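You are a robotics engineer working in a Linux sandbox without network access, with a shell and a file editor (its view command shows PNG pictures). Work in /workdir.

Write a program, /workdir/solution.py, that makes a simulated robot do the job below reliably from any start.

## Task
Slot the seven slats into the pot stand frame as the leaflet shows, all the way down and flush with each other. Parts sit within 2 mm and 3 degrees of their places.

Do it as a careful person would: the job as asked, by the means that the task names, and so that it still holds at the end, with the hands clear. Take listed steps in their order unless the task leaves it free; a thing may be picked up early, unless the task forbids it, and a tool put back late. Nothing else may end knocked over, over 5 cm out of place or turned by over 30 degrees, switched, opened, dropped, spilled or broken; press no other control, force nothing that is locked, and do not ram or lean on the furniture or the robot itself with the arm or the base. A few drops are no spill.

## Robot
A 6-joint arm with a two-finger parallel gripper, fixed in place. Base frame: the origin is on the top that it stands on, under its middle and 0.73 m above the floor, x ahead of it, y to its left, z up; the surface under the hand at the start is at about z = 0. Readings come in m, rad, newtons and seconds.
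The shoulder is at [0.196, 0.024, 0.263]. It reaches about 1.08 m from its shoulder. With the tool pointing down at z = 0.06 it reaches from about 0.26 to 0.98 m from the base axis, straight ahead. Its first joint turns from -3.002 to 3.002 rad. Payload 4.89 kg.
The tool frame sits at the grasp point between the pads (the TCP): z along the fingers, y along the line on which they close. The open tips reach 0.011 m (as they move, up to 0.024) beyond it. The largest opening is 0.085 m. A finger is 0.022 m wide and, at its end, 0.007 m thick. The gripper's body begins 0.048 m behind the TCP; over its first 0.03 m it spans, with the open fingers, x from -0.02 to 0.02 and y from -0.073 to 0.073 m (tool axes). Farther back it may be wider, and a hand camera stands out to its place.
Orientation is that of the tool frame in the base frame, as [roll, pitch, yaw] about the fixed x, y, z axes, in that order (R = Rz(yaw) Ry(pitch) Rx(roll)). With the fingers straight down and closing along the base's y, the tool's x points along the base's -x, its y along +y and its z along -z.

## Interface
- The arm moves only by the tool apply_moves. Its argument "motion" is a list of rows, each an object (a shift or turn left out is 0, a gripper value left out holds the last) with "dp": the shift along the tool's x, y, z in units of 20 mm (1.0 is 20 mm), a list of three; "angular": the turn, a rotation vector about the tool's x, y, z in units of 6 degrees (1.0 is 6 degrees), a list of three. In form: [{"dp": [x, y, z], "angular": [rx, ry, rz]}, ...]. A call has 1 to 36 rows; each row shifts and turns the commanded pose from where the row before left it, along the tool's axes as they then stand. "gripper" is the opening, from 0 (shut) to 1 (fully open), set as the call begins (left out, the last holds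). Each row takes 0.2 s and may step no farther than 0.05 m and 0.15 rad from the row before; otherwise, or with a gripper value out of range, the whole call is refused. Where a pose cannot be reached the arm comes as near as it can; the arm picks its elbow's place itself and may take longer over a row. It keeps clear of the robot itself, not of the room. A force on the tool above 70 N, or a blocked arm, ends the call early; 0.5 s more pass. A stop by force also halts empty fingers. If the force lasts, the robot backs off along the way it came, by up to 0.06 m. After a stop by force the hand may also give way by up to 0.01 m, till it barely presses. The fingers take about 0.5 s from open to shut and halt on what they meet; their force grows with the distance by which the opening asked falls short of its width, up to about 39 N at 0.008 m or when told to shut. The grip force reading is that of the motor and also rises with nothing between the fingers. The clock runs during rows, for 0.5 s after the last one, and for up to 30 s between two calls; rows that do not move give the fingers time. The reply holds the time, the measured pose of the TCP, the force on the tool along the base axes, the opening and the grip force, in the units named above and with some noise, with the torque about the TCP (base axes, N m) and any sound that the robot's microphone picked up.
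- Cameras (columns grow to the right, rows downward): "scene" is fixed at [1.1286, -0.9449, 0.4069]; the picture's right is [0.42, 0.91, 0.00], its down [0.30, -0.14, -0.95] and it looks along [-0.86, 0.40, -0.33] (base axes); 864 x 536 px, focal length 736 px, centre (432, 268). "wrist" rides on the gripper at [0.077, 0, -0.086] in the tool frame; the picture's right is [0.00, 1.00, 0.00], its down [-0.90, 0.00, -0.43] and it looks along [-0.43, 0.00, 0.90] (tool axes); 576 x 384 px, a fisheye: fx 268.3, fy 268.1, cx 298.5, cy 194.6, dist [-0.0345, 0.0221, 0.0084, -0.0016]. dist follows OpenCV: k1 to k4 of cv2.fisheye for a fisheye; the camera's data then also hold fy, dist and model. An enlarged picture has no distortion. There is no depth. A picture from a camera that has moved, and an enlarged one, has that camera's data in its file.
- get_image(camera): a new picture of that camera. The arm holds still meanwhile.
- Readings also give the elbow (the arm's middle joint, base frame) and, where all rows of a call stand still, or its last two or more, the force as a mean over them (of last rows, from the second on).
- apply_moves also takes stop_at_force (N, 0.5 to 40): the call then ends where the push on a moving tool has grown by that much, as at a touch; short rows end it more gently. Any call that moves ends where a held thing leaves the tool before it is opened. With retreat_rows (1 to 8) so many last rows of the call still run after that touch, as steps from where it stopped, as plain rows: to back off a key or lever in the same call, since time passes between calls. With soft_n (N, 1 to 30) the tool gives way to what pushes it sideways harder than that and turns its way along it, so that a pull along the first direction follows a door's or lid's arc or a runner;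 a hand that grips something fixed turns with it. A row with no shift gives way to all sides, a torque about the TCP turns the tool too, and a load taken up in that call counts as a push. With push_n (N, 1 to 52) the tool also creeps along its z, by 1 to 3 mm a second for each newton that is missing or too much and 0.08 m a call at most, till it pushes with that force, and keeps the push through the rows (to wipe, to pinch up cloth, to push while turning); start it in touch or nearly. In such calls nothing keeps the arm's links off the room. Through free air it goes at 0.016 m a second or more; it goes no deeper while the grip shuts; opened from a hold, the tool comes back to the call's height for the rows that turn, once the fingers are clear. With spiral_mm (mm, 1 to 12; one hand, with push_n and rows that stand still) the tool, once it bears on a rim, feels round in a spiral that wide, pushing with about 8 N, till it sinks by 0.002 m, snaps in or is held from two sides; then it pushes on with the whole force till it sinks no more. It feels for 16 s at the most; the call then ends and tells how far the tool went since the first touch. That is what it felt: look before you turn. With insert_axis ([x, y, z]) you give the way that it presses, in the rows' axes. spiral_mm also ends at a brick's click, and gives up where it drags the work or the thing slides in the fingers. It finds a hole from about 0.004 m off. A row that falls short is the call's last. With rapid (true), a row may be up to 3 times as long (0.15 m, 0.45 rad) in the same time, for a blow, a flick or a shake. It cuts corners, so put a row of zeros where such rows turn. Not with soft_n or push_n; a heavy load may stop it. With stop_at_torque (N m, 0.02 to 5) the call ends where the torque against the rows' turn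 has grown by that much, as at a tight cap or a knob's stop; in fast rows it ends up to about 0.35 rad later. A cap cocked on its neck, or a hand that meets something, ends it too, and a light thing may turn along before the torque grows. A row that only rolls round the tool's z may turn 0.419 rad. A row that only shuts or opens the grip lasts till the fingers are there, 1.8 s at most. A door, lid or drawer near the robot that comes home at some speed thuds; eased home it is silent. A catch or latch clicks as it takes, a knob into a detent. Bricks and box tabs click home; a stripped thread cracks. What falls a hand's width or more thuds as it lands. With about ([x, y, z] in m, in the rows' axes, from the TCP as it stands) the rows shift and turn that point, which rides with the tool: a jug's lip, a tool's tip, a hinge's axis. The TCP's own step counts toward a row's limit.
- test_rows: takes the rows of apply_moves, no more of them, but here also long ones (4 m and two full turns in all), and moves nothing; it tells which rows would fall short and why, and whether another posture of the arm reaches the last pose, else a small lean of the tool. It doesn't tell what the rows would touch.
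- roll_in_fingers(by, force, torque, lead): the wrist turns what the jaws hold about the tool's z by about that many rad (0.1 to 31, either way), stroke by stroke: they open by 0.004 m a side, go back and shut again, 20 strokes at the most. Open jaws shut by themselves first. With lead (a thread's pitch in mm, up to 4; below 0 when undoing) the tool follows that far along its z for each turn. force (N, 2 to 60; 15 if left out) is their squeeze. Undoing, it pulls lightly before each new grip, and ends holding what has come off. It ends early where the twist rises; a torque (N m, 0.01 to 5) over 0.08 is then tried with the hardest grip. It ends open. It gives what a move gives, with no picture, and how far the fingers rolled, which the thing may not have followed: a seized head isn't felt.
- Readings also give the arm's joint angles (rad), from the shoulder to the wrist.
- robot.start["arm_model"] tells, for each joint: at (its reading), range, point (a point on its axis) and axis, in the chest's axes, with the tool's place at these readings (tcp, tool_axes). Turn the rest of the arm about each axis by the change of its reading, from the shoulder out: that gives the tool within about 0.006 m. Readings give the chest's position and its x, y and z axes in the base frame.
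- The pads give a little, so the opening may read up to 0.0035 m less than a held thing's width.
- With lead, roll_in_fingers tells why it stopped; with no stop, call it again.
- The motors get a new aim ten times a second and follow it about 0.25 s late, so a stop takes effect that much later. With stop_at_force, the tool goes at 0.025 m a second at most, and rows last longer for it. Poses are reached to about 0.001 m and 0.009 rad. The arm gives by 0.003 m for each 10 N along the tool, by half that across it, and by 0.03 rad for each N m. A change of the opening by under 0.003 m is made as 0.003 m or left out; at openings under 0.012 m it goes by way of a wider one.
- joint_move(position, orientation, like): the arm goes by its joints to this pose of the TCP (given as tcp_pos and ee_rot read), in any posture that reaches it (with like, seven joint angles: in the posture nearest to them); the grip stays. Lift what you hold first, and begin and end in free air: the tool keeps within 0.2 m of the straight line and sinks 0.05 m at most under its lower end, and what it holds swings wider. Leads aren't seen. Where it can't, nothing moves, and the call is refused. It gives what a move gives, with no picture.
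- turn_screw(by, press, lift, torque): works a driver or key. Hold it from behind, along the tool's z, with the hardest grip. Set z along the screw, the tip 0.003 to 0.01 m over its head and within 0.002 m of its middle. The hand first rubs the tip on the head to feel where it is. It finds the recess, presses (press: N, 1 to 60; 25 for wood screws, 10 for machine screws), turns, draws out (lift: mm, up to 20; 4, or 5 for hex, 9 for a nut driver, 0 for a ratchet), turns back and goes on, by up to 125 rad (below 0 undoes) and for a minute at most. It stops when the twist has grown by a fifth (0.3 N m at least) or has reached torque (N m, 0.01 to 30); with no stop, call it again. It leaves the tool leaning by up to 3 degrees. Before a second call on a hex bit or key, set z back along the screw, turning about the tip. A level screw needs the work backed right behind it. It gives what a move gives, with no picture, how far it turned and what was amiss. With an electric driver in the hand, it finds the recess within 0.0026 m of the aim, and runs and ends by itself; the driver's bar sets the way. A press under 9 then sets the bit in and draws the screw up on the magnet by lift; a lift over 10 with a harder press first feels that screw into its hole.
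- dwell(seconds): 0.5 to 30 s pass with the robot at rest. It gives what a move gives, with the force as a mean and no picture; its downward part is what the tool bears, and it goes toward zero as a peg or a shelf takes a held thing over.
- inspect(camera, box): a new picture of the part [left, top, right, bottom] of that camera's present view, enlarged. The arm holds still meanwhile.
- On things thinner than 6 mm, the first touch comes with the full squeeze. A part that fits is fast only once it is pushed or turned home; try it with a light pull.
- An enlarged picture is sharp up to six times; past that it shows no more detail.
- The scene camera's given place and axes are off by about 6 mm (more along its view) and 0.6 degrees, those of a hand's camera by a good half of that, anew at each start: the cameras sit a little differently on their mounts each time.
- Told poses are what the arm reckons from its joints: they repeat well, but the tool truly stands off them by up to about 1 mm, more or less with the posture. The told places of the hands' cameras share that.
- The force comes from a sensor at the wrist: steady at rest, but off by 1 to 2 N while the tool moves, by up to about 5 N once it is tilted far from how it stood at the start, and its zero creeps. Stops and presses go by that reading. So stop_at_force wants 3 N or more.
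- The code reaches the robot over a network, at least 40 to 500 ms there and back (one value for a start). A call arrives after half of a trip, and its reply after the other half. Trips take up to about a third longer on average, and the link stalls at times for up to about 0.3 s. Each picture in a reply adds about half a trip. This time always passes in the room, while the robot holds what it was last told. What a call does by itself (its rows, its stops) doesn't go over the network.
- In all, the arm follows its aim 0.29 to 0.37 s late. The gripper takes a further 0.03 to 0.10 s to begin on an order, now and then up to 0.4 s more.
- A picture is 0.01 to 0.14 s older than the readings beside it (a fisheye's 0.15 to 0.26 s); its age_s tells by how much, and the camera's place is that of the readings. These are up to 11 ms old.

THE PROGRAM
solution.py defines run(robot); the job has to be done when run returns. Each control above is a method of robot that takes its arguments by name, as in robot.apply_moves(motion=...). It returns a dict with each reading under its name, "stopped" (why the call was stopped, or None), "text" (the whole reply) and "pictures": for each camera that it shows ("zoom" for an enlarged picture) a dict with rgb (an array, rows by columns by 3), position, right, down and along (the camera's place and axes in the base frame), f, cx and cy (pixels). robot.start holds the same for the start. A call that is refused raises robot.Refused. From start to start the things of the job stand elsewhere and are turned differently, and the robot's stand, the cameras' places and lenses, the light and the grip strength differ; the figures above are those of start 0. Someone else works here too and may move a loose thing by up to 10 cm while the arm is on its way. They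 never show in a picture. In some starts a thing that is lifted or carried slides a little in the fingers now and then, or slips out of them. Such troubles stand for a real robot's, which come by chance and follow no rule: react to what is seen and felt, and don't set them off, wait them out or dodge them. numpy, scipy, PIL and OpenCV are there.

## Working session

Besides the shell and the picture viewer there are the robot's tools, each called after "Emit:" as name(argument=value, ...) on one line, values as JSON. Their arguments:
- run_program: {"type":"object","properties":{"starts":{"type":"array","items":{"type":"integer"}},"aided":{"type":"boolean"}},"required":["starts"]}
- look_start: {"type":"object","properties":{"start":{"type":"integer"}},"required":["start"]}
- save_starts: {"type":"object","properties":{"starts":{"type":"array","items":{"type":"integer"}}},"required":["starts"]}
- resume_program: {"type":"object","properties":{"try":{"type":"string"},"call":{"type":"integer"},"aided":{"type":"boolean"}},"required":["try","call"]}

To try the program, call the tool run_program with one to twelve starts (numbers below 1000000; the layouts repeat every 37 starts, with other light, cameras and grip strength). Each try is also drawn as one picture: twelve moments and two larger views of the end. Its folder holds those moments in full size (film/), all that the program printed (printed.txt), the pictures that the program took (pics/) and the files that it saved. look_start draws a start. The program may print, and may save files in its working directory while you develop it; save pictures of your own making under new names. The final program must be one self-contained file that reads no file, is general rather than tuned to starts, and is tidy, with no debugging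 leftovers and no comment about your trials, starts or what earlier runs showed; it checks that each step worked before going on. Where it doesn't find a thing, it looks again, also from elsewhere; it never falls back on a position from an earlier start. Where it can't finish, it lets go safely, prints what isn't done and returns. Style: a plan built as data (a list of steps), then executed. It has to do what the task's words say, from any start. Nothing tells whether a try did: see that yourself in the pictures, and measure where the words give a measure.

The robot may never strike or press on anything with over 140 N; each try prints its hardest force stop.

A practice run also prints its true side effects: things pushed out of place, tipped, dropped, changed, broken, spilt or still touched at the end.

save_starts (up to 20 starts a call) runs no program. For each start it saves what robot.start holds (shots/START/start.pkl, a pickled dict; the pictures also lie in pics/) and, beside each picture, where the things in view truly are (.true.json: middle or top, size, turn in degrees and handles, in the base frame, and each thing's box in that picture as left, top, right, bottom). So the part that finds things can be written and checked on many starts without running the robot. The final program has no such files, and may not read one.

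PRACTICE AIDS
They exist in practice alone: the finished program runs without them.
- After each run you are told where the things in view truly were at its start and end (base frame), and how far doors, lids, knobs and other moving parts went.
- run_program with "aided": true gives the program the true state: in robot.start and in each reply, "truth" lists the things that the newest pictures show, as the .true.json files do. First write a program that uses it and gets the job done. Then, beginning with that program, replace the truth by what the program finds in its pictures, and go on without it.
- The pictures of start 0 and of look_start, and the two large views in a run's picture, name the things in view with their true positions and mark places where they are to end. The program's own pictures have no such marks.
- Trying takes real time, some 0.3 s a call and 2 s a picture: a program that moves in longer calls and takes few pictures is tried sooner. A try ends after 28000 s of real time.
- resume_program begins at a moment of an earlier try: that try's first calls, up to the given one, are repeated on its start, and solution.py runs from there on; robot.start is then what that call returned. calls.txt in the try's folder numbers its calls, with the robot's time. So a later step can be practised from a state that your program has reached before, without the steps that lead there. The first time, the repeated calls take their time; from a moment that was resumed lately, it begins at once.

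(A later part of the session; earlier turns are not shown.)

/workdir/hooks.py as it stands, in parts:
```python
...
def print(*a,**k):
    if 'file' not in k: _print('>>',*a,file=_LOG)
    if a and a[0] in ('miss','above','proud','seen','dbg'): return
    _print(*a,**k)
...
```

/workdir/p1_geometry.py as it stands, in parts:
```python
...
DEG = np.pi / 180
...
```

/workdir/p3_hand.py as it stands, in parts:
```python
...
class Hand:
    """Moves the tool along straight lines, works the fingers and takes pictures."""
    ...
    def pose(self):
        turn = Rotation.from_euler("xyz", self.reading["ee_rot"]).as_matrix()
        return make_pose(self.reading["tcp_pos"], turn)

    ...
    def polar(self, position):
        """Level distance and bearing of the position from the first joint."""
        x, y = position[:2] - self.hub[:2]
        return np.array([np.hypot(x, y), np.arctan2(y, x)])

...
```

Emit:
run_program(starts=[100,101,102,103,104,105,106,107,108,109,110,111])

```text
start 100: the program ran to its end; ended at 380 s after 189 calls; force stops 0; side effects: none; picture: runs/030_start100/film.png
truly, at the start (base frame, m): pot stand frame middle [0.376, -0.523, 0.01], turned -131.0 degrees; long pale slat middle [0.373, -0.78, 0.01], turned -137.0 degrees; long red slat middle [0.306, -0.748, 0.01], turned -151.0 degrees; long pale slat middle [0.51, -0.733, 0.01], turned -131.0 degrees; short red slat middle [0.124, -0.648, 0.01], turned -132.0 degrees; short pale slat middle [0.109, -0.579, 0.01], turned -132.0 degrees; short pale slat middle [0.158, -0.416, 0.01], turned 133.0 degrees; short red slat middle [0.081, -0.503, 0.01], turned -144.0 degrees; blue network plug middle [0.075, -0.326, 0.007], turned -135.0 degrees; yellow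 network plug middle [-0.007, -0.422, 0.007], turned -135.0 degrees; black round plug middle [-0.031, -0.281, 0.007], turned -135.0 degrees
truly, at the end (base frame, m): pot stand frame middle [0.378, -0.524, 0.01], turned -131.0 degrees; long pale slat middle [0.405, -0.548, 0.018], turned -131.0 degrees; long red slat middle [0.378, -0.524, 0.018], turned -131.0 degrees; long pale slat middle [0.351, -0.5, 0.018], turned -131.0 degrees; short red slat middle [0.413, -0.483, 0.018], turned -41.0 degrees; short pale slat middle [0.39, -0.51, 0.018], turned -41.0 degrees; short pale slat middle [0.366, -0.537, 0.018], turned 139.0 degrees; short red slat middle [0.342, -0.564, 0.018], turned -41.0 degrees; blue network plug middle [0.075, -0.326, 0.007], turned -135.0 degrees
truly, parts that move: safe three key slides from 0 (shut) to 2 (open) mm: -0 at the start, -0 to -0 on the way, -0 at the end; safe two key slides from 0 (shut) to 2 (open) mm: -0 at the start, -0 to -0 on the way, -0 at the end; safe one key slides from 0 (shut) to 2 (open) mm: -0 at the start, -0 to -0 on the way, -0 at the end; safe six key slides from 0 (shut) to 2 (open) mm: -0 at the start, -0 to -0 on the way, -0 at the end; safe five key slides from 0 (shut) to 2 (open) mm: -0 at the start, -0 to -0 on the way, -0 at the end
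All seven slats are in the frame, pressed home and flush.

start 101: the program ran to its end; ended at 367 s after 183 calls; force stops 0; side effects: none; picture: runs/030_start101/film.png
truly, at the start (base frame, m): pot stand frame middle [0.383, -0.738, 0.01], turned -101.0 degrees; long pale slat middle [0.637, -0.719, 0.01], turned 117.0 degrees; long red slat middle [0.57, -0.602, 0.01], turned -130.0 degrees; long pale slat middle [0.531, -0.907, 0.01], turned -141.0 degrees; short red slat middle [0.449, -0.435, 0.01], turned -98.0 degrees; short pale slat middle [0.318, -0.567, 0.01], turned 61.0 degrees; short pale slat middle [0.474, -0.525, 0.01], turned 34.0 degrees; short red slat middle [0.527, -0.546, 0.01], turned 51.0 degrees; yellow network plug middle [0.169, -0.458, 0.007], turned -135.0 degrees; blue network plug middle [0.251, -0.362, 0.007], turned -135.0 degrees; black round plug middle [0.146, -0.316, 0.007], turned -135.0 degrees; white usb plug middle [0.088, -0.317, 0.007], turned -135.0 degrees
truly, at the end (base frame, m): pot stand frame middle [0.383, -0.738, 0.01], turned -101.0 degrees; long pale slat middle [0.347, -0.731, 0.018], turned 79.0 degrees; long red slat middle [0.383, -0.738, 0.018], turned -101.0 degrees; long pale slat middle [0.418, -0.745, 0.018], turned -101.0 degrees; short red slat middle [0.372, -0.791, 0.018], turned -11.0 degrees; short pale slat middle [0.386, -0.72, 0.018], turned 169.0 degrees; short pale slat middle [0.379, -0.755, 0.018], turned -11.0 degrees; short red slat middle [0.393, -0.685, 0.018], turned 169.0 degrees; pot stand leaflet middle [0.217, -0.901, 0.133], turned 135.0 degrees; yellow network plug middle [0.169, -0.458, 0.007], turned -135.0 degrees
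All seven slats are in the frame, pressed home and flush.

start 102: the program ran to its end; ended at 4 s after 42 calls; force stops 0; side effects: none; picture: runs/030_start102/film.png
truly, at the start (base frame, m): pot stand frame middle [0.223, -0.725, 0.01], turned 50.0 degrees; long pale slat middle [0.359, -0.831, 0.01], turned -121.0 degrees; long red slat middle [0.336, -0.782, 0.01], turned -135.0 degrees; long pale slat middle [0.325, -0.629, 0.01], turned -40.0 degrees; short red slat middle [0.046, -0.602, 0.01], turned -42.0 degrees; short pale slat middle [0.196, -0.553, 0.01], turned -137.0 degrees; short pale slat middle [0.441, -0.576, 0.01], turned -84.0 degrees; short red slat middle [0.398, -0.632, 0.01], turned -46.0 degrees; wiring chart middle [-0.37, -0.455, 0.133], turned 135.0 degrees
truly, at the end (base frame, m): pot stand frame middle [0.223, -0.725, 0.01], turned 50.0 degrees; long pale slat middle [0.359, -0.831, 0.01], turned -121.0 degrees; long red slat middle [0.336, -0.782, 0.01], turned -135.0 degrees; long pale slat middle [0.325, -0.629, 0.01], turned -40.0 degrees; short red slat middle [0.046, -0.602, 0.01], turned -42.0 degrees; short pale slat middle [0.196, -0.553, 0.01], turned -137.0 degrees; short pale slat middle [0.441, -0.576, 0.01], turned -84.0 degrees; short red slat middle [0.398, -0.632, 0.01], turned -46.0 degrees; wiring chart middle [-0.37, -0.455, 0.133], turned 135.0 degrees
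find the frame: the arm cannot rise
find the frame: the arm cannot rise
find the frame: the arm cannot rise
find the frame: the arm cannot rise
find the frame: the arm cannot rise
find the frame: the arm cannot rise
Not done: find the frame; measure the frame; slot in the long red slat; slot in the first long pale slat; slot in the second long pale slat; slot in the first short pale slat; slot in the second short pale slat; slot in the first short red slat; slot in the second short red slat; check the finished stand

start 103: the program ran to its end; ended at 483 s after 202 calls; force stops 0; side effects: none; picture: runs/030_start103/film.png
truly, at the start (base frame, m): pot stand frame middle [0.336, -0.62, 0.01], turned 133.0 degrees; long pale slat middle [0.398, -0.772, 0.01], turned -148.0 degrees; long red slat middle [0.439, -0.514, 0.01], turned 148.0 degrees; long pale slat middle [0.568, -0.522, 0.01], turned -59.0 degrees; short red slat middle [0.393, -0.375, 0.01], turned 34.0 degrees; short pale slat middle [0.211, -0.697, 0.01], turned 132.0 degrees; short pale slat middle [0.214, -0.413, 0.01], turned 59.0 degrees; short red slat middle [0.093, -0.535, 0.01], turned -167.0 degrees; wiring chart middle [-0.264, -0.42, 0.133], turned 135.0 degrees; yellow network plug middle [0.099, -0.387, 0.007], turned -135.0 degrees; pot stand leaflet middle [0.149, -0.832, 0.133], turned 135.0 degrees
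truly, at the end (base frame, m): pot stand frame middle [0.336, -0.621, 0.01], turned 133.0 degrees; long pale slat middle [0.309, -0.646, 0.018], turned -47.0 degrees; long red slat middle [0.336, -0.622, 0.018], turned 133.0 degrees; long pale slat middle [0.362, -0.597, 0.018], turned -47.0 degrees; short red slat middle [0.299, -0.582, 0.018], turned -138.0 degrees; short pale slat middle [0.348, -0.635, 0.018], turned 43.0 degrees; short pale slat middle [0.324, -0.608, 0.018], turned 43.0 degrees; short red slat middle [0.372, -0.661, 0.018], turned -137.0 degrees; pot stand leaflet middle [0.149, -0.832, 0.133], turned 135.0 degrees; yellow network plug middle [0.099, -0.387, 0.007], turned -135.0 degrees; blue network plug middle [0.181, -0.291, 0.007], turned -135.0 degrees
slot in the long red slat: the slat is no longer where it was
All seven slats are in the frame, pressed home and flush.

start 104: the program ran to its end; ended at 390 s after 183 calls; force stops 0; side effects: none; picture: runs/030_start104/film.png
truly, at the start (base frame, m): pot stand frame middle [0.253, -0.721, 0.01], turned 122.0 degrees; long pale slat middle [0.424, -0.895, 0.01], turned -135.0 degrees; long red slat middle [0.336, -0.835, 0.01], turned -138.0 degrees; long pale slat middle [0.493, -0.776, 0.01], turned -65.0 degrees; short red slat middle [0.27, -0.449, 0.01], turned -57.0 degrees; short pale slat middle [0.159, -0.573, 0.01], turned -96.0 degrees; short pale slat middle [0.067, -0.648, 0.01], turned -15.0 degrees; short red slat middle [0.367, -0.583, 0.01], turned 159.0 degrees; blue network plug middle [0.11, -0.362, 0.007], turned -135.0 degrees; yellow network plug middle [0.028, -0.458, 0.007], turned -135.0 degrees; black round plug middle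 [0.005, -0.316, 0.007], turned -135.0 degrees; white usb plug middle [-0.053, -0.317, 0.007], turned -135.0 degrees
truly, at the end (base frame, m): pot stand frame middle [0.252, -0.722, 0.01], turned 121.0 degrees; long pale slat middle [0.221, -0.74, 0.018], turned -59.0 degrees; long red slat middle [0.252, -0.722, 0.018], turned -59.0 degrees; long pale slat middle [0.283, -0.703, 0.018], turned -59.0 degrees; short red slat middle [0.224, -0.676, 0.018], turned -149.0 degrees; short pale slat middle [0.243, -0.706, 0.018], turned -149.0 degrees; short pale slat middle [0.261, -0.737, 0.018], turned -149.0 degrees; short red slat middle [0.28, -0.768, 0.018], turned 31.0 degrees; pot stand leaflet middle [0.058, -0.892, 0.133], turned 134.0 degrees; yellow network plug middle [0.028, -0.458, 0.007], turned -135.0 degrees; blue network plug middle [0.11, -0.362, 0.007], turned -135.0 degrees
All seven slats are in the frame, pressed home and flush.

start 105: the program ran to its end; ended at 406 s after 183 calls; force stops 0; side effects: none; picture: runs/030_start105/film.png
truly, at the start (base frame, m): pot stand frame middle [0.268, -0.756, 0.01], turned 159.0 degrees; long pale slat middle [0.49, -0.8, 0.01], turned -128.0 degrees; long red slat middle [0.437, -0.61, 0.01], turned -124.0 degrees; long pale slat middle [0.54, -0.832, 0.01], turned 42.0 degrees; short red slat middle [0.166, -0.514, 0.01], turned 143.0 degrees; short pale slat middle [0.508, -0.648, 0.01], turned 26.0 degrees; short pale slat middle [0.275, -0.57, 0.01], turned -45.0 degrees; short red slat middle [0.373, -0.505, 0.01], turned 121.0 degrees; blue network plug middle [0.145, -0.397, 0.007], turned -135.0 degrees
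truly, at the end (base frame, m): pot stand frame middle [0.268, -0.756, 0.01], turned 158.0 degrees; long pale slat middle [0.254, -0.789, 0.018], turned -22.0 degrees; long red slat middle [0.268, -0.756, 0.018], turned -22.0 degrees; long pale slat middle [0.281, -0.722, 0.018], turned 158.0 degrees; short red slat middle [0.217, -0.736, 0.018], turned 68.0 degrees; short pale slat middle [0.284, -0.763, 0.018], turned -112.0 degrees; short pale slat middle [0.251, -0.749, 0.018], turned -112.0 degrees; short red slat middle [0.318, -0.776, 0.018], turned 68.0 degrees; pot stand leaflet middle [0.094, -0.916, 0.133], turned 133.0 degrees; yellow network plug middle [0.063, -0.493, 0.007], turned -135.0 degrees; blue network plug middle [0.145, -0.397, 0.007], turned -135.0 degrees
truly, parts that move: safe three key slides from 0 (shut) to 2 (open) mm: -0 at the start, -0 to -0 on the way, -0 at the end; safe two key slides from 0 (shut) to 2 (open) mm: -0 at the start, -0 to -0 on the way, -0 at the end
All seven slats are in the frame, pressed home and flush.

start 106: the program ran to its end; ended at 416 s after 186 calls; force stops 0; side effects: none; picture: runs/030_start106/film.png
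truly, at the start (base frame, m): pot stand frame middle [0.273, -0.739, 0.01], turned -40.0 degrees; long pale slat middle [0.425, -0.91, 0.01], turned 52.0 degrees; long red slat middle [0.419, -0.724, 0.01], turned 141.0 degrees; long pale slat middle [0.586, -0.795, 0.01], turned 37.0 degrees; short red slat middle [0.267, -0.527, 0.01], turned -55.0 degrees; short pale slat middle [0.437, -0.548, 0.01], turned 132.0 degrees; short pale slat middle [0.155, -0.588, 0.01], turned -102.0 degrees; short red slat middle [0.392, -0.626, 0.01], turned -43.0 degrees; yellow network plug middle [0.099, -0.529, 0.007], turned -135.0 degrees; blue network plug middle [0.181, -0.432, 0.007], turned -135.0 degrees; black round plug middle [0.075, -0.387, 0.007], turned -135.0 degrees; white usb plug middle [0.017, -0.388, 0.007], turned -135.0 degrees; wiring chart middle [-0.264, -0.561, 0.133], turned 135.0 degrees
truly, at the end (base frame, m): pot stand frame middle [0.274, -0.738, 0.01], turned -40.0 degrees; long pale slat middle [0.297, -0.711, 0.018], turned 140.0 degrees; long red slat middle [0.274, -0.738, 0.018], turned 140.0 degrees; long pale slat middle [0.25, -0.766, 0.018], turned 140.0 degrees; short red slat middle [0.233, -0.703, 0.018], turned -130.0 degrees; short pale slat middle [0.287, -0.75, 0.018], turned 50.0 degrees; short pale slat middle [0.26, -0.727, 0.018], turned -130.0 degrees; short red slat middle [0.315, -0.773, 0.018], turned -130.0 degrees; pot stand leaflet middle [0.144, -0.972, 0.133], turned 137.0 degrees; yellow network plug middle [0.099, -0.529, 0.007], turned -135.0 degrees; blue network plug middle [0.181, -0.432, 0.007], turned -135.0 degrees
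All seven slats are in the frame, pressed home and flush.

start 107: the program ran to its end; ended at 417 s after 180 calls; force stops 0; side effects: none; picture: runs/030_start107/film.png
truly, at the start (base frame, m): pot stand frame middle [0.372, -0.727, 0.01], turned 143.0 degrees; long pale slat middle [0.588, -0.563, 0.01], turned -75.0 degrees; long red slat middle [0.525, -0.772, 0.01], turned -138.0 degrees; long pale slat middle [0.561, -0.843, 0.01], turned -113.0 degrees; short red slat middle [0.364, -0.382, 0.01], turned 140.0 degrees; short pale slat middle [0.494, -0.624, 0.01], turned 105.0 degrees; short pale slat middle [0.275, -0.494, 0.01], turned -139.0 degrees; short red slat middle [0.326, -0.551, 0.01], turned 39.0 degrees; wiring chart middle [-0.194, -0.491, 0.133], turned 135.0 degrees; yellow network plug middle [0.169, -0.458, 0.007], turned -135.0 degrees; white usb plug middle [0.088, -0.317, 0.007], turned -135.0 degrees; black round plug middle [0.146, -0.316, 0.007], turned -135.0 degrees; blue network plug middle [0.251, -0.362, 0.007], turned -135.0 degrees
truly, at the end (base frame, m): pot stand frame middle [0.373, -0.727, 0.01], turned 143.0 degrees; long pale slat middle [0.394, -0.699, 0.018], turned -37.0 degrees; long red slat middle [0.373, -0.727, 0.018], turned -37.0 degrees; long pale slat middle [0.351, -0.756, 0.018], turned -37.0 degrees; short red slat middle [0.33, -0.695, 0.018], turned 53.0 degrees; short pale slat middle [0.387, -0.738, 0.018], turned 53.0 degrees; short pale slat middle [0.359, -0.717, 0.018], turned -127.0 degrees; short red slat middle [0.416, -0.76, 0.018], turned 53.0 degrees; pot stand leaflet middle [0.21, -0.897, 0.133], turned 136.0 degrees; yellow network plug middle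 [0.169, -0.458, 0.007], turned -135.0 degrees; blue network plug middle [0.251, -0.362, 0.007], turned -135.0 degrees
All seven slats are in the frame, pressed home and flush.

start 108: the program ran to its end; ended at 449 s after 185 calls; force stops 0; side effects: none; picture: runs/030_start108/film.png
truly, at the start (base frame, m): pot stand frame middle [0.32, -0.593, 0.01], turned 141.0 degrees; long pale slat middle [0.436, -0.718, 0.01], turned -138.0 degrees; long red slat middle [0.406, -0.692, 0.01], turned -131.0 degrees; long pale slat middle [0.438, -0.807, 0.01], turned -137.0 degrees; short red slat middle [0.191, -0.484, 0.01], turned -160.0 degrees; short pale slat middle [0.311, -0.344, 0.01], turned 179.0 degrees; short pale slat middle [0.222, -0.302, 0.01], turned -153.0 degrees; short red slat middle [0.479, -0.49, 0.01], turned -94.0 degrees; blue network plug middle [0.145, -0.256, 0.007], turned -135.0 degrees
truly, at the end (base frame, m): pot stand frame middle [0.32, -0.593, 0.01], turned 141.0 degrees; long pale slat middle [0.343, -0.565, 0.018], turned -39.0 degrees; long red slat middle [0.32, -0.593, 0.018], turned -39.0 degrees; long pale slat middle [0.298, -0.621, 0.018], turned -39.0 degrees; short red slat middle [0.278, -0.559, 0.018], turned -129.0 degrees; short pale slat middle [0.334, -0.604, 0.018], turned 51.0 degrees; short pale slat middle [0.306, -0.581, 0.018], turned 51.0 degrees; short red slat middle [0.362, -0.626, 0.018], turned -129.0 degrees; pot stand leaflet middle [0.059, -0.734, 0.133], turned 137.0 degrees; yellow network plug middle [0.063, -0.352, 0.007], turned -135.0 degrees; blue network plug middle [0.145, -0.256, 0.007], turned -135.0 degrees
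All seven slats are in the frame, pressed home and flush.

start 109: the program ran to its end; ended at 395 s after 180 calls; force stops 0; side effects: none; picture: runs/030_start109/film.png
truly, at the start (base frame, m): pot stand frame middle [0.261, -0.7, 0.01], turned 61.0 degrees; long pale slat middle [0.393, -0.777, 0.01], turned -153.0 degrees; long red slat middle [0.375, -0.535, 0.01], turned 151.0 degrees; long pale slat middle [0.427, -0.854, 0.01], turned -118.0 degrees; short red slat middle [0.13, -0.566, 0.01], turned -130.0 degrees; short pale slat middle [0.121, -0.639, 0.01], turned -137.0 degrees; short pale slat middle [0.19, -0.448, 0.01], turned 113.0 degrees; short red slat middle [0.084, -0.509, 0.01], turned 24.0 degrees; blue network plug middle [0.11, -0.362, 0.007], turned -135.0 degrees
truly, at the end (base frame, m): pot stand frame middle [0.262, -0.701, 0.01], turned 60.0 degrees; long pale slat middle [0.231, -0.683, 0.018], turned -119.0 degrees; long red slat middle [0.262, -0.701, 0.018], turned 60.0 degrees; long pale slat middle [0.294, -0.719, 0.018], turned -120.0 degrees; short red slat middle [0.236, -0.748, 0.018], turned -30.0 degrees; short pale slat middle [0.271, -0.686, 0.018], turned -30.0 degrees; short pale slat middle [0.254, -0.717, 0.018], turned 150.0 degrees; short red slat middle [0.289, -0.654, 0.018], turned 150.0 degrees; pot stand leaflet middle [0.114, -0.928, 0.133], turned 134.0 degrees; yellow network plug middle [0.028, -0.458, 0.007], turned -135.0 degrees; blue network plug middle [0.11, -0.362, 0.007], turned -135.0 degrees
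All seven slats are in the frame, pressed home and flush.

start 110: the program ran to its end; ended at 442 s after 200 calls; force stops 0; side effects: none; picture: runs/030_start110/film.png
truly, at the start (base frame, m): pot stand frame middle [0.317, -0.656, 0.01], turned -123.0 degrees; long pale slat middle [0.51, -0.68, 0.01], turned 55.0 degrees; long red slat middle [0.375, -0.505, 0.01], turned -39.0 degrees; long pale slat middle [0.57, -0.746, 0.01], turned 28.0 degrees; short red slat middle [0.11, -0.53, 0.01], turned 41.0 degrees; short pale slat middle [0.177, -0.577, 0.01], turned -168.0 degrees; short pale slat middle [0.296, -0.381, 0.01], turned -139.0 degrees; short red slat middle [0.4, -0.841, 0.01], turned -161.0 degrees; pot stand leaflet middle [0.065, -0.796, 0.133], turned 139.0 degrees; wiring chart middle [-0.3, -0.455, 0.133], turned 135.0 degrees
truly, at the end (base frame, m): pot stand frame middle [0.318, -0.656, 0.01], turned -123.0 degrees; long pale slat middle [0.288, -0.637, 0.018], turned 56.0 degrees; long red slat middle [0.318, -0.657, 0.018], turned -124.0 degrees; long pale slat middle [0.348, -0.677, 0.018], turned -123.0 degrees; short red slat middle [0.288, -0.702, 0.018], turned 147.0 degrees; short pale slat middle [0.308, -0.672, 0.018], turned -33.0 degrees; short pale slat middle [0.328, -0.641, 0.018], turned -33.0 degrees; short red slat middle [0.348, -0.612, 0.018], turned 147.0 degrees; pot stand leaflet middle [0.065, -0.796, 0.133], turned 139.0 degrees; yellow network plug middle [0.063, -0.423, 0.007], turned -135.0 degrees; blue network plug middle [0.145, -0.326, 0.007], turned -135.0 degrees
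truly, parts that move: safe three key slides from 0 (shut) to 2 (open) mm: -0 at the start, -0 to -0 on the way, -0 at the end; safe two key slides from 0 (shut) to 2 (open) mm: -0 at the start, -0 to -0 on the way, -0 at the end; safe six key slides from 0 (shut) to 2 (open) mm: -0 at the start, -0 to -0 on the way, -0 at the end; safe one key slides from 0 (shut) to 2 (open) mm: -0 at the start, -0 to -0 on the way, -0 at the end; safe five key slides from 0 (shut) to 2 (open) mm: -0 at the start, -0 to -0 on the way, -0 at the end
slot in the first short pale slat: the slat is no longer where it was
All seven slats are in the frame, pressed home and flush.

start 111: the program ran to its end; ended at 368 s after 177 calls; force stops 0; side effects: none; picture: runs/030_start111/film.png
truly, at the start (base frame, m): pot stand frame middle [0.314, -0.728, 0.01], turned 131.0 degrees; long pale slat middle [0.449, -0.855, 0.01], turned -141.0 degrees; long red slat middle [0.463, -0.767, 0.01], turned -141.0 degrees; long pale slat middle [0.5, -0.878, 0.01], turned -136.0 degrees; short red slat middle [0.205, -0.599, 0.01], turned 34.0 degrees; short pale slat middle [0.172, -0.481, 0.01], turned 140.0 degrees; short pale slat middle [0.278, -0.401, 0.01], turned -51.0 degrees; short red slat middle [0.394, -0.578, 0.01], turned 87.0 degrees; yellow network plug middle [0.099, -0.458, 0.007], turned -135.0 degrees; blue network plug middle [0.181, -0.362, 0.007], turned -135.0 degrees; black round plug middle [0.075, -0.316, 0.007], turned -135.0 degrees; white usb plug middle [0.017, -0.317, 0.007], turned -135.0 degrees; pot stand leaflet middle [0.115, -0.842, 0.133], turned 136.0 degrees
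truly, at the end (base frame, m): pot stand frame middle [0.314, -0.729, 0.01], turned 131.0 degrees; long pale slat middle [0.286, -0.753, 0.018], turned -49.0 degrees; long red slat middle [0.313, -0.729, 0.018], turned -49.0 degrees; long pale slat middle [0.341, -0.705, 0.018], turned -49.0 degrees; short red slat middle [0.349, -0.77, 0.018], turned 41.0 degrees; short pale slat middle [0.325, -0.743, 0.018], turned 41.0 degrees; short pale slat middle [0.302, -0.715, 0.018], turned -139.0 degrees; short red slat middle [0.278, -0.688, 0.018], turned 41.0 degrees; pot stand leaflet middle [0.115, -0.842, 0.133], turned 136.0 degrees; yellow network plug middle [0.099, -0.458, 0.007], turned -135.0 degrees
All seven slats are in the frame, pressed home and flush.
```

```bash
cd /workdir && head -12 runs/030_start102/log.txt | cut -c1-330; ls runs/030_start102 runs/030_start102/pics; for d in runs/030_*; do echo $d $(head -3 $d/log.txt | cut -c1-110 | tr '\n' '|'); done
```

```text
  test would fall short: row 1 (row 1: the arm would meet the robot's body; short by 0.088 m and 0.0 rad; no clear posture reaches the last pose from here)
  test would fall short: row 1 (row 1: the arm would meet the robot's body; short by 0.092 m and 0.0 rad; no clear posture reaches the last pose from here)
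  test would fall short: row 1 (row 1: the arm would meet the robot's body; short by 0.092 m and 0.0 rad; no clear posture reaches the last pose from here)
  test would fall short: row 1, 2 (row 1: the arm would meet the robot's body; short by 0.05 m and 0.0 rad; no clear posture reaches the last pose from here; it does with the tool turned by [0.0, 0.524, 0.0]
  test would fall short: row 1, 2 (row 1: the arm would meet the robot's body; short by 0.051 m and 0.0 rad; no clear posture reaches the last pose from here)
  test would fall short: row 1, 2, 3 (row 1: the arm would meet the robot's body; short by 0.037 m and 0.0 rad; no clear posture reaches the last pose from here; it does with the tool turned by [0.0, 0.524, 
  test would fall short: row 1, 2, 3 (row 1: the arm would meet the robot's body; short by 0.039 m and 0.0 rad; no clear posture reaches the last pose from here)
>> find the frame: the arm cannot rise
  test would fall short: row 1 (row 1: the arm would meet the robot's body; short by 0.088 m and 0.0 rad; no clear posture reaches the last pose from here)
  test would fall short: row 1 (row 1: the arm would meet the robot's body; short by 0.092 m and 0.0 rad; no clear posture reaches the last pose from here)
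  test would fall short: row 1 (row 1: the arm would meet the robot's body; short by 0.092 m and 0.0 rad; no clear posture reaches the last pose from here)
  test would fall short: row 1, 2 (row 1: the arm would meet the robot's body; short by 0.05 m and 0.0 rad; no clear posture reaches the last pose from here; it does with the tool turned by [0.0, 0.524, 0.0]
runs/030_start102:
calls.txt
film
film.png
log.txt
pics
printed.txt
rec.pkl
solution.py

runs/030_start102/pics:
000_scene.json
000_scene.png
000_wrist.json
000_wrist.png
runs/030_start100 test every row is in reach| #2 1.4 climb z=340.2 lean=0 err [ 0.3 0. -0.2 -0. 0. 0. ] F [0.4, 0.8, -0.1] M [-0.13, 0.05, -0.01] w | test every row is in reach|
runs/030_start101 test every row is in reach| #2 1.0 climb z=340.1 lean=0 err [-0.2 -0. -0.1 0. 0. -0. ] F [-0.7, -0.5, -0.4] M [0.08, -0.09, -0.03] | test every row is in reach|
runs/030_start102 test would fall short: row 1 (row 1: the arm would meet the robot's body; short by 0.088 m and 0.0 rad; no c| test would fall short: row 1 (row 1: the arm would meet the robot's body; short by 0.092 m and 0.0 rad; no c| test would fall short: row 1 (row 1: the arm would meet the robot's body; short by 0.092 m and 0.0 rad; no c|
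runs/030_start103 test every row is in reach| #2 1.4 climb z=340.0 lean=0 err [ 0.2 -0.2 0. -0.07 0. -0. ] F [0.0, -0.2, 0.3] M [0.03, -0.01, 0.0| test every row is in reach|
runs/030_start104 test every row is in reach| #2 1.1 climb z=339.8 lean=0 err [-0.1 0.1 0.2 0. -0. 0. ] F [0.2, -0.7, -0.4] M [0.1, 0.03, -0.01] w 8| test every row is in reach|
runs/030_start105 test every row is in reach| #2 1.3 climb z=340.2 lean=0 err [-0.1 -0.3 -0.2 0. -0.11 0. ] F [0.5, 0.2, -0.3] M [-0.02, 0.04, -0.| test every row is in reach|
runs/030_start106 test every row is in reach| #2 1.6 climb z=340.3 lean=0 err [-0.3 -0.1 -0.3 0. -0. 0. ] F [0.5, -0.1, -0.4] M [0.0, 0.07, 0.0] w 85.| test every row is in reach|
runs/030_start107 test every row is in reach| #2 2.2 climb z=340.0 lean=0 err [ 0.1 0.1 0. 0. -0. 0. ] F [0.1, 0.3, -0.7] M [-0.05, 0.0, -0.01] w 8| test every row is in reach|
runs/030_start108 test every row is in reach| #2 1.8 climb z=339.3 lean=0 err [ 0.7 0.5 0.7 0. -0. 0. ] F [-0.3, 0.1, -0.6] M [0.0, -0.03, -0.01] w | test every row is in reach|
runs/030_start109 test every row is in reach| #2 1.2 climb z=340.0 lean=0 err [ 0.1 0.3 -0. -0. -0. 0. ] F [0.6, -0.4, -0.4] M [0.04, 0.1, 0.01] w 85| test every row is in reach|
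runs/030_start110 test would fall short: row 1, 2 (row 1: the arm would meet the robot's body; short by 0.011 m and 0.0 rad; n| test every row is in reach| #3 3.0 climb z=339.7 lean=0 err [-0.45 0.22 0.3 0. -0. -0. ] F [0.4, -1.0, -0.5] M [0.15, 0.05, 0.0|
runs/030_start111 test every row is in reach| #2 1.2 climb z=339.7 lean=0 err [-0.1 0.1 0.3 -0. -0. 0. ] F [-0.6, 0.8, 0.1] M [-0.11, -0.08, 0.0] w 8| test every row is in reach|
```

Emit:
save_starts(starts=[102])

```text
shots/102: start.pkl, pics/000_scene.true.json, pics/000_wrist.true.json
```

View /workdir/runs/030_start102/film.png

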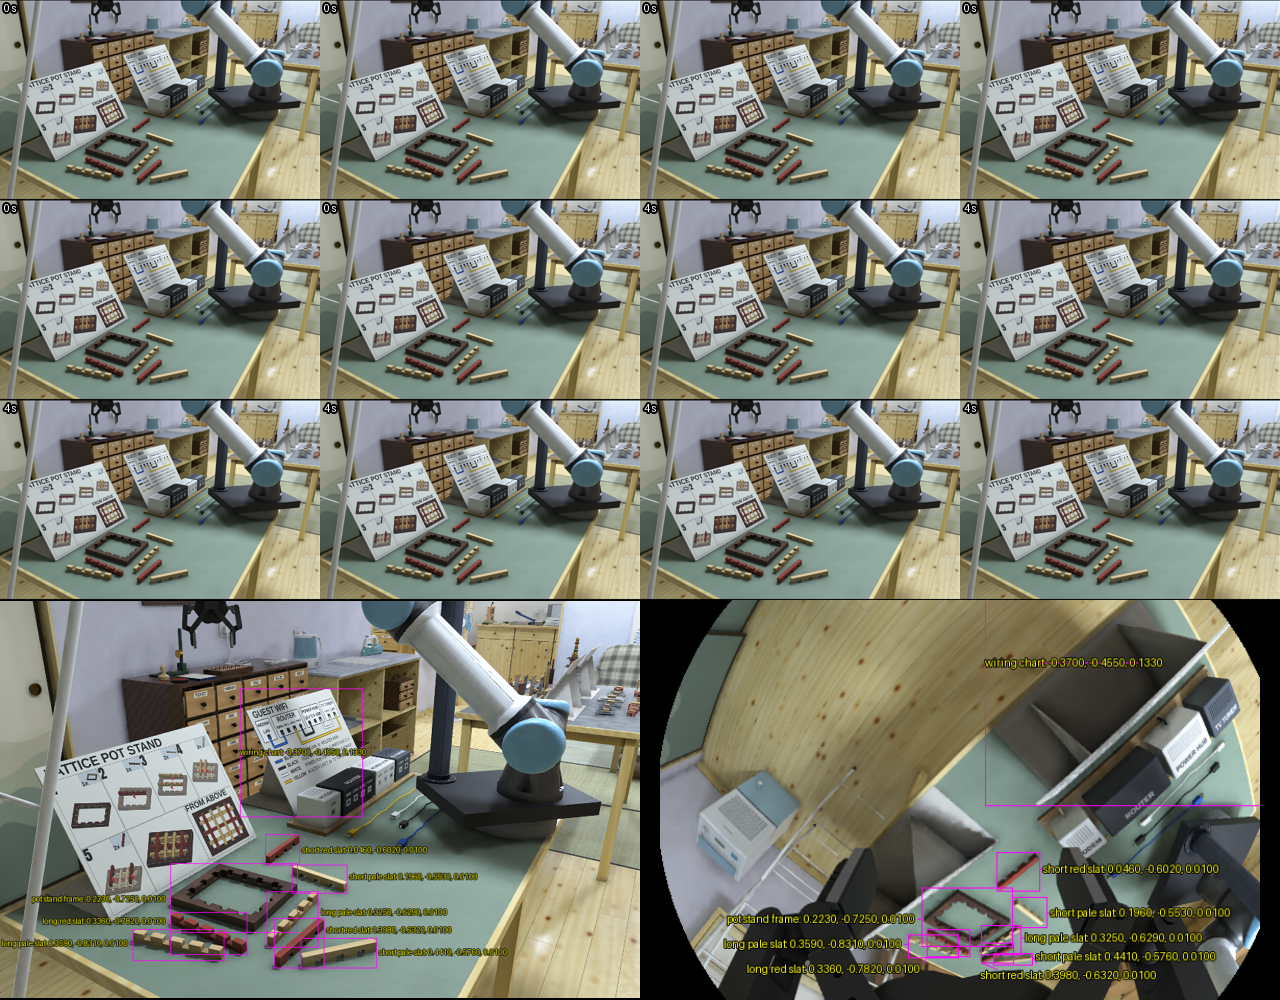

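```bash
cd /workdir && cat > t37.py <<'E'
from dev import *
import types
rows=[]
for d in glob.glob('shots/*/start.pkl'):
    s=int(d.split('/')[1]); st=pickle.load(open(d,'rb')); h=Hand(types.SimpleNamespace(start=st))
    r,b=h.polar(h.pose[:3,3]); rows.append((round(b/DEG,1),s,round(r,3),st['tcp_pos'],st['joint angles'],st['elbow']))
for r in sorted(rows): print(r)
print(pickle.load(open('shots/102/start.pkl','rb'))['arm_model'])
print(json.load(open('shots/102/pics/000_scene.true.json')))
E
python3 t37.py; grep -h "^  test" runs/0*_start28/log.txt | head -12 | cut -c1-260; for d in runs/0*; do head -1 $d/log.txt 2>/dev/null | grep -q "fall short" && echo $d $(head -5 $d/log.txt | cut -c1-100 | tr '\n' '|'); done
```

```text
(np.float64(-117.4), 102, np.float64(0.802), [-0.3086, -0.7124, 0.4308], [-2.217, 0.859, 0.0, 0.368, 1.227, 1.571, -2.215], [-0.128, -0.261, 0.541])
(np.float64(-111.1), 21, np.float64(0.796), [-0.2264, -0.7425, 0.2219], [-2.108, 0.796, 0.0, 1.023, 1.822, 1.573, -2.108], [-0.0889, -0.265, 0.56])
(np.float64(-108.4), 18, np.float64(0.793), [-0.1899, -0.7522, 0.3498], [-2.061, 0.75, 0.0, 0.775, 1.524, 1.571, -2.061], [-0.0701, -0.2591, 0.5741])
(np.float64(-105.4), 22, np.float64(0.789), [-0.1498, -0.7607, 0.3205], [-2.011, 0.738, 0.0, 0.871, 1.609, 1.571, -2.011], [-0.055, -0.262, 0.5768])
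(np.float64(-104.0), 9, np.float64(0.788), [-0.1315, -0.7649, 0.2872], [-1.986, 0.744, 0.0, 0.948, 1.691, 1.573, -1.986], [-0.0501, -0.2658, 0.5759])
(np.float64(-103.8), 25, np.float64(0.788), [-0.1281, -0.765, 0.2791], [-1.983, 0.745, 0.0, 0.963, 1.709, 1.571, -1.983], [-0.0491, -0.2668, 0.575])
(np.float64(-102.6), 19, np.float64(0.787), [-0.1116, -0.7677, 0.3514], [-1.962, 0.73, 0.0, 0.805, 1.536, 1.571, -1.962], [-0.0422, -0.265, 0.5799])
(np.float64(-98.9), 12, np.float64(0.53), [-0.0219, -0.524, 0.2697], [-1.981, 0.145, 0.0, 1.881, 2.025, 1.571, -1.979], [0.0419, -0.0591, 0.6839])
(np.float64(-94.8), 34, np.float64(0.466), [0.0213, -0.4648, 0.2964], [-1.946, -0.037, 0.0, 1.998, 1.958, 1.569, -1.946], [0.072, 0.012, 0.6879])
(np.float64(-93.0), 16, np.float64(0.471), [0.0351, -0.4702, 0.2967], [-1.911, -0.026, 0.0, 1.988, 1.963, 1.573, -1.911], [0.07, 0.0079, 0.6881])
(np.float64(-92.7), 23, np.float64(0.575), [0.0332, -0.5749, 0.3032], [-1.852, 0.215, 0.0, 1.702, 1.916, 1.571, -1.852], [0.0411, -0.0889, 0.678])
(np.float64(-80.7), 15, np.float64(0.54), [0.1474, -0.5334, 0.3441], [-1.658, 0.105, 0.0, 1.723, 1.826, 1.571, -1.658], [0.063, -0.045, 0.6861])
(np.float64(-74.8), 24, np.float64(0.448), [0.1778, -0.432, 0.3242], [-1.609, -0.108, 0.0, 1.988, 1.88, 1.571, -1.609], [0.069, 0.0462, 0.6861])
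(np.float64(-72.6), 32, np.float64(0.478), [0.2027, -0.4559, 0.3399], [-1.553, -0.045, 0.0, 1.888, 1.845, 1.571, -1.553], [0.067, 0.019, 0.6882])
(np.float64(-67.6), 0, np.float64(0.617), [0.2951, -0.5706, 0.3023], [-1.398, 0.311, 0.0, 1.58, 1.892, 1.573, -1.4], [0.089, -0.1271, 0.668])
(np.float64(-66.6), 33, np.float64(0.615), [0.3044, -0.5646, 0.2517], [-1.382, 0.351, 0.0, 1.662, 2.014, 1.571, -1.382], [0.0939, -0.142, 0.662])
(np.float64(-66.2), 11, np.float64(0.442), [0.2385, -0.404, 0.3031], [-1.463, -0.106, 0.0, 2.044, 1.937, 1.571, -1.463], [0.0617, 0.0462, 0.6862])
(np.float64(-62.1), 29, np.float64(0.422), [0.2576, -0.3731, 0.3414], [-1.407, -0.188, 0.0, 2.009, 1.822, 1.571, -1.407], [0.0538, 0.0788, 0.6809])
(np.float64(-61.3), 7, np.float64(0.448), [0.2754, -0.3927, 0.3518], [-1.374, -0.127, 0.0, 1.932, 1.806, 1.571, -1.372], [0.056, 0.0539, 0.685])
(np.float64(-57.4), 5, np.float64(0.549), [0.356, -0.463, 0.3474], [-1.248, 0.124, 0.0, 1.693, 1.817, 1.571, -1.248], [0.0828, -0.0478, 0.6852])
(np.float64(-56.1), 17, np.float64(0.435), [0.3027, -0.361, 0.2945], [-1.292, -0.115, 0.0, 2.075, 1.96, 1.571, -1.293], [0.0529, 0.0489, 0.685])
(np.float64(-55.0), 30, np.float64(0.569), [0.3859, -0.4662, 0.328], [-1.199, 0.182, 0.0, 1.676, 1.857, 1.571, -1.199], [0.0939, -0.069, 0.6811])
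(np.float64(-51.2), 4, np.float64(0.584), [0.4263, -0.4552, 0.3176], [-1.124, 0.225, 0.0, 1.651, 1.876, 1.571, -1.124], [0.1069, -0.0831, 0.6769])
(np.float64(-50.1), 26, np.float64(0.595), [0.4414, -0.4568, 0.2869], [-1.103, 0.274, 0.0, 1.672, 1.946, 1.571, -1.101], [0.1179, -0.0991, 0.672])
(np.float64(-49.0), 31, np.float64(0.535), [0.4111, -0.404, 0.2596], [-1.108, 0.166, 0.0, 1.885, 2.051, 1.571, -1.108], [0.098, -0.0601, 0.682])
(np.float64(-47.4), 27, np.float64(0.489), [0.3913, -0.3598, 0.2539], [-1.103, 0.066, 0.0, 2.014, 2.079, 1.573, -1.101], [0.0791, -0.022, 0.6871])
(np.float64(-46.0), 10, np.float64(0.432), [0.3601, -0.3103, 0.3371], [-1.117, -0.161, 0.0, 1.998, 1.838, 1.571, -1.117], [0.0371, 0.0641, 0.6831])
(np.float64(-45.2), 13, np.float64(0.393), [0.3366, -0.2786, 0.3315], [-1.138, -0.262, 0.0, 2.091, 1.829, 1.571, -1.136], [0.02, 0.103, 0.6741])
(np.float64(-40.4), 6, np.float64(0.442), [0.3969, -0.2862, 0.3123], [-1.012, -0.113, 0.0, 2.026, 1.913, 1.571, -1.011], [0.0401, 0.0452, 0.6851])
(np.float64(-39.3), 1, np.float64(0.553), [0.4882, -0.3507, 0.3459], [-0.93, 0.134, 0.0, 1.684, 1.82, 1.571, -0.93], [0.0999, -0.041, 0.6841])
(np.float64(-38.6), 2, np.float64(0.54), [0.4817, -0.3364, 0.2578], [-0.925, 0.178, 0.0, 1.874, 2.053, 1.571, -0.925], [0.1109, -0.0558, 0.6809])
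(np.float64(-37.9), 3, np.float64(0.47), [0.4308, -0.2891, 0.2541], [-0.951, 0.021, 0.0, 2.061, 2.082, 1.571, -0.951], [0.0711, -0.0029, 0.6879])
(np.float64(-37.3), 28, np.float64(0.427), [0.3997, -0.2592, 0.2625], [-0.97, -0.098, 0.0, 2.15, 2.053, 1.571, -0.97], [0.0419, 0.0378, 0.686])
(np.float64(-29.2), 14, np.float64(0.485), [0.4834, -0.2366, 0.2559], [-0.789, 0.054, 0.0, 2.021, 2.075, 1.571, -0.789], [0.0809, -0.0108, 0.687])
(np.float64(-27.0), 35, np.float64(0.485), [0.492, -0.2199, 0.3242], [-0.75, -0.016, 0.0, 1.902, 1.887, 1.573, -0.752], [0.0599, 0.0099, 0.6881])
(np.float64(-26.3), 36, np.float64(0.45), [0.463, -0.1993, 0.2668], [-0.761, -0.045, 0.0, 2.089, 2.044, 1.573, -0.761], [0.051, 0.019, 0.6879])
(np.float64(51.1), 8, np.float64(0.407), [0.3152, 0.3164, 0.3508], [0.557, -0.236, 0.0, 2.021, 1.785, 1.571, 0.557], [-0.0278, -0.0459, 0.6758])
(np.float64(125.1), 20, np.float64(0.593), [-0.2805, 0.485, 0.3461], [1.955, 0.227, 0.0, 1.573, 1.799, 1.573, 1.955], [0.018, 0.086, 0.6771])
{'at': [-2.21622, 0.85818, 0.0, 0.36896, 1.22714, 1.5701, -2.21517], 'range': [[-2.96706, 2.96706], [-1.65806, 1.95477], [0.0, 0.0], [0.03491, 2.86234], [-1.15192, 4.76475], [-2.96706, 2.96706], [-3.05433, 3.05433]], 'point': [[0.06, 0.0, 0.0], [0.1702, -0.083, 0.0], [0.1702, -0.083, 0.0], [-0.1278, -0.2611, 0.2779], [-0.3499, -0.556, 0.4099], [-0.2484, -0.6324, 0.4099], [-0.3085, -0.7123, 0.3099]], 'axis': [[0.0, 0.0, 1.0], [0.7989, -0.6015, 0.0], [0.0, 0.0, 0.0], [0.7989, -0.6015, 0.0], [-0.7989, 0.6015, 0.0], [0.6015, 0.7989, 0.0001], [0.0006, -0.0003, -1.0]], 'slides': [False, False, False, False, False, False, False], 'tcp': [-0.3084, -0.7123, 0.1679], 'tool_axes': [[-1.0, 0.0011, -0.0006], [0.0011, 1.0, -0.0003], [0.0006, -0.0003, -1.0]]}
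{'time_s': 0.0, 'things': [{'name': 'pot stand frame', 'centre': [0.223, -0.725, 0.01], 'size': [0.188, 0.152, 0.02], 'yaw': 50.0, 'tilt': 0, 'foot_top_z': [0.0, 0.02], 'box': [230, 354, 401, 447]}, {'name': 'long pale slat', 'centre': [0.359, -0.831, 0.01], 'size': [0.163, 0.012, 0.02], 'yaw': -121.0, 'tilt': 0, 'foot_top_z': [0.0, 0.02], 'box': [179, 443, 302, 485]}, {'name': 'long red slat', 'centre': [0.336, -0.782, 0.01], 'size': [0.163, 0.012, 0.02], 'yaw': -135.0, 'tilt': 0, 'foot_top_z': [0.0, 0.02], 'box': [230, 420, 333, 477]}, {'name': 'long pale slat', 'centre': [0.325, -0.629, 0.01], 'size': [0.163, 0.012, 0.02], 'yaw': -40.0, 'tilt': 0, 'foot_top_z': [0.0, 0.02], 'box': [360, 392, 429, 467]}, {'name': 'short red slat', 'centre': [0.046, -0.602, 0.01], 'size': [0.127, 0.012, 0.02], 'yaw': -42.0, 'tilt': 0, 'foot_top_z': [0.0, 0.02], 'box': [358, 315, 404, 356]}, {'name': 'short pale slat', 'centre': [0.196, -0.553, 0.01], 'size': [0.127, 0.012, 0.02], 'yaw': -137.0, 'tilt': 0, 'foot_top_z': [0.0, 0.02], 'box': [394, 356, 468, 394]}, {'name': 'short pale slat', 'centre': [0.441, -0.576, 0.01], 'size': [0.127, 0.012, 0.02], 'yaw': -84.0, 'tilt': 0, 'foot_top_z': [0.0, 0.02], 'box': [406, 455, 508, 495]}, {'name': 'short red slat', 'centre': [0.398, -0.632, 0.01], 'size': [0.127, 0.012, 0.02], 'yaw': -46.0, 'tilt': 0, 'foot_top_z': [0.0, 0.02], 'box': [370, 428, 437, 495]}, {'name': 'wiring chart', 'centre': [-0.37, -0.455, 0.133], 'size': [0.42, 0.193, 0.265], 'yaw': 135.0, 'tilt': 0, 'foot_top_z': [0.0, 0.265], 'box': [324, 118, 489, 291]}]}
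  test every row is in reach
  test every row is in reach
  test every row is in reach
  test every row is in reach
  test every row is in reach
  test every row is in reach
  test every row is in reach
  test every row is in reach
  test every row is in reach
  test every row is in reach
  test every row is in reach
  test every row is in reach
runs/019_start21 test would fall short: row 1 (row 1: the arm would meet the robot's body; short by 0.113 m and 0.0| test would fall short: row 1 (row 1: the arm would meet the robot's body; short by 0.114 m and 0.0| test would fall short: row 1 (row 1: the arm would meet the robot's body; short by 0.118 m and 0.0| test would fall short: row 1 (row 1: the arm would meet the robot's body; short by 0.112 m and 0.0| test would fall short: row 1 (row 1: the arm would meet the robot's body; short by 0.128 m and 0.0|
runs/030_start102 test would fall short: row 1 (row 1: the arm would meet the robot's body; short by 0.088 m and 0.0| test would fall short: row 1 (row 1: the arm would meet the robot's body; short by 0.092 m and 0.0| test would fall short: row 1 (row 1: the arm would meet the robot's body; short by 0.092 m and 0.0| test would fall short: row 1, 2 (row 1: the arm would meet the robot's body; short by 0.05 m and 0| test would fall short: row 1, 2 (row 1: the arm would meet the robot's body; short by 0.051 m and |
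runs/030_start110 test would fall short: row 1, 2 (row 1: the arm would meet the robot's body; short by 0.011 m and | test every row is in reach| #3 3.0 climb z=339.7 lean=0 err [-0.45 0.22 0.3 0. -0. -0. ] F [0.4, -1.0, -0.5] M [0.15,| test every row is in reach| #6 11.6 spot_frame z=339.4 lean=0 err [ 0.41 0.06 0.6 0.21 -0. -0.06] F [0.0, -0.5, -0.3] M |
```

View /workdir/runs/030_start102/pics/000_scene.png

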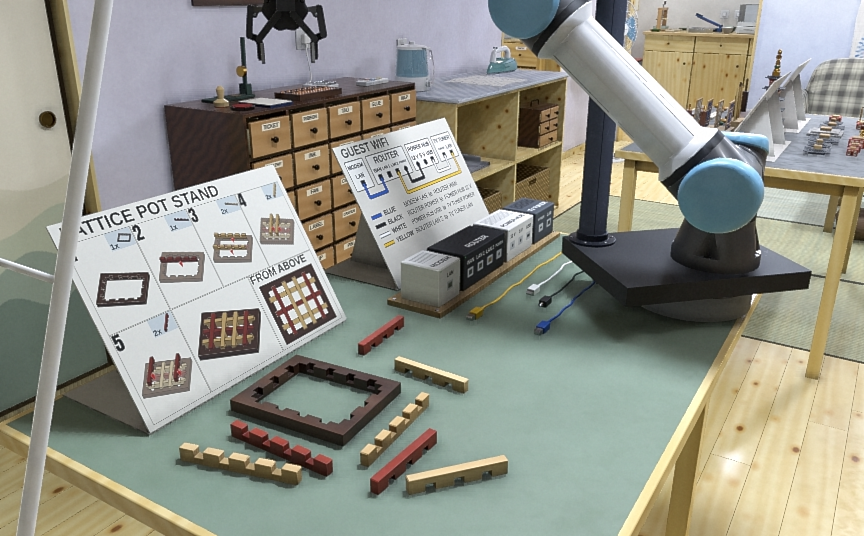

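Emit:
save_starts(starts=[1000,1001,1002,1003,1004,1005,1006,1007,1008,1009,1010,1011,1012,1013,1014,1015,1016,1017,1018,1019])

```text
shots/1000: start.pkl, pics/000_scene.true.json, pics/000_wrist.true.json
shots/1001: start.pkl, pics/000_scene.true.json, pics/000_wrist.true.json
shots/1002: start.pkl, pics/000_scene.true.json, pics/000_wrist.true.json
shots/1003: start.pkl, pics/000_scene.true.json, pics/000_wrist.true.json
shots/1004: start.pkl, pics/000_scene.true.json, pics/000_wrist.true.json
shots/1005: start.pkl, pics/000_scene.true.json, pics/000_wrist.true.json
shots/1006: start.pkl, pics/000_scene.true.json, pics/000_wrist.true.json
shots/1007: start.pkl, pics/000_scene.true.json, pics/000_wrist.true.json
shots/1008: start.pkl, pics/000_scene.true.json, pics/000_wrist.true.json
shots/1009: start.pkl, pics/000_scene.true.json, pics/000_wrist.true.json
shots/1010: start.pkl, pics/000_scene.true.json, pics/000_wrist.true.json
shots/1011: start.pkl, pics/000_scene.true.json, pics/000_wrist.true.json
shots/1012: start.pkl, pics/000_scene.true.json, pics/000_wrist.true.json
shots/1013: start.pkl, pics/000_scene.true.json, pics/000_wrist.true.json
shots/1014: start.pkl, pics/000_scene.true.json, pics/000_wrist.true.json
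shots/1015: start.pkl, pics/000_scene.true.json, pics/000_wrist.true.json
shots/1016: start.pkl, pics/000_scene.true.json, pics/000_wrist.true.json
shots/1017: start.pkl, pics/000_scene.true.json, pics/000_wrist.true.json
shots/1018: start.pkl, pics/000_scene.true.json, pics/000_wrist.true.json
shots/1019: start.pkl, pics/000_scene.true.json, pics/000_wrist.true.json
```

Emit:
save_starts(starts=[1020,1021,1022,1023,1024,1025,1026,1027,1028,1029,1030,1031,1032,1033,1034,1035,1036,1037,1038,1039])

```text
shots/1020: start.pkl, pics/000_scene.true.json, pics/000_wrist.true.json
shots/1021: start.pkl, pics/000_scene.true.json, pics/000_wrist.true.json
shots/1022: start.pkl, pics/000_scene.true.json, pics/000_wrist.true.json
shots/1023: start.pkl, pics/000_scene.true.json, pics/000_wrist.true.json
shots/1024: start.pkl, pics/000_scene.true.json, pics/000_wrist.true.json
shots/1025: start.pkl, pics/000_scene.true.json, pics/000_wrist.true.json
shots/1026: start.pkl, pics/000_scene.true.json, pics/000_wrist.true.json
shots/1027: start.pkl, pics/000_scene.true.json, pics/000_wrist.true.json
shots/1028: start.pkl, pics/000_scene.true.json, pics/000_wrist.true.json
shots/1029: start.pkl, pics/000_scene.true.json, pics/000_wrist.true.json
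shots/1030: start.pkl, pics/000_scene.true.json, pics/000_wrist.true.json
shots/1031: start.pkl, pics/000_scene.true.json, pics/000_wrist.true.json
shots/1032: start.pkl, pics/000_scene.true.json, pics/000_wrist.true.json
shots/1033: start.pkl, pics/000_scene.true.json, pics/000_wrist.true.json
shots/1034: start.pkl, pics/000_scene.true.json, pics/000_wrist.true.json
shots/1035: start.pkl, pics/000_scene.true.json, pics/000_wrist.true.json
shots/1036: start.pkl, pics/000_scene.true.json, pics/000_wrist.true.json
shots/1037: start.pkl, pics/000_scene.true.json, pics/000_wrist.true.json
shots/1038: start.pkl, pics/000_scene.true.json, pics/000_wrist.true.json
shots/1039: start.pkl, pics/000_scene.true.json, pics/000_wrist.true.json
```

Emit:
save_starts(starts=[1040,1041,1042,1043,1044,1045,1046,1047,1048,1049,1050,1051,1052,1053,1054,1055,1056,1057,1058,1059])

```text
shots/1040: start.pkl, pics/000_scene.true.json, pics/000_wrist.true.json
shots/1041: start.pkl, pics/000_scene.true.json, pics/000_wrist.true.json
shots/1042: start.pkl, pics/000_scene.true.json, pics/000_wrist.true.json
shots/1043: start.pkl, pics/000_scene.true.json, pics/000_wrist.true.json
shots/1044: start.pkl, pics/000_scene.true.json, pics/000_wrist.true.json
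shots/1045: start.pkl, pics/000_scene.true.json, pics/000_wrist.true.json
shots/1046: start.pkl, pics/000_scene.true.json, pics/000_wrist.true.json
shots/1047: start.pkl, pics/000_scene.true.json, pics/000_wrist.true.json
shots/1048: start.pkl, pics/000_scene.true.json, pics/000_wrist.true.json
shots/1049: start.pkl, pics/000_scene.true.json, pics/000_wrist.true.json
shots/1050: start.pkl, pics/000_scene.true.json, pics/000_wrist.true.json
shots/1051: start.pkl, pics/000_scene.true.json, pics/000_wrist.true.json
shots/1052: start.pkl, pics/000_scene.true.json, pics/000_wrist.true.json
shots/1053: start.pkl, pics/000_scene.true.json, pics/000_wrist.true.json
shots/1054: start.pkl, pics/000_scene.true.json, pics/000_wrist.true.json
shots/1055: start.pkl, pics/000_scene.true.json, pics/000_wrist.true.json
shots/1056: start.pkl, pics/000_scene.true.json, pics/000_wrist.true.json
shots/1057: start.pkl, pics/000_scene.true.json, pics/000_wrist.true.json
shots/1058: start.pkl, pics/000_scene.true.json, pics/000_wrist.true.json
shots/1059: start.pkl, pics/000_scene.true.json, pics/000_wrist.true.json
```

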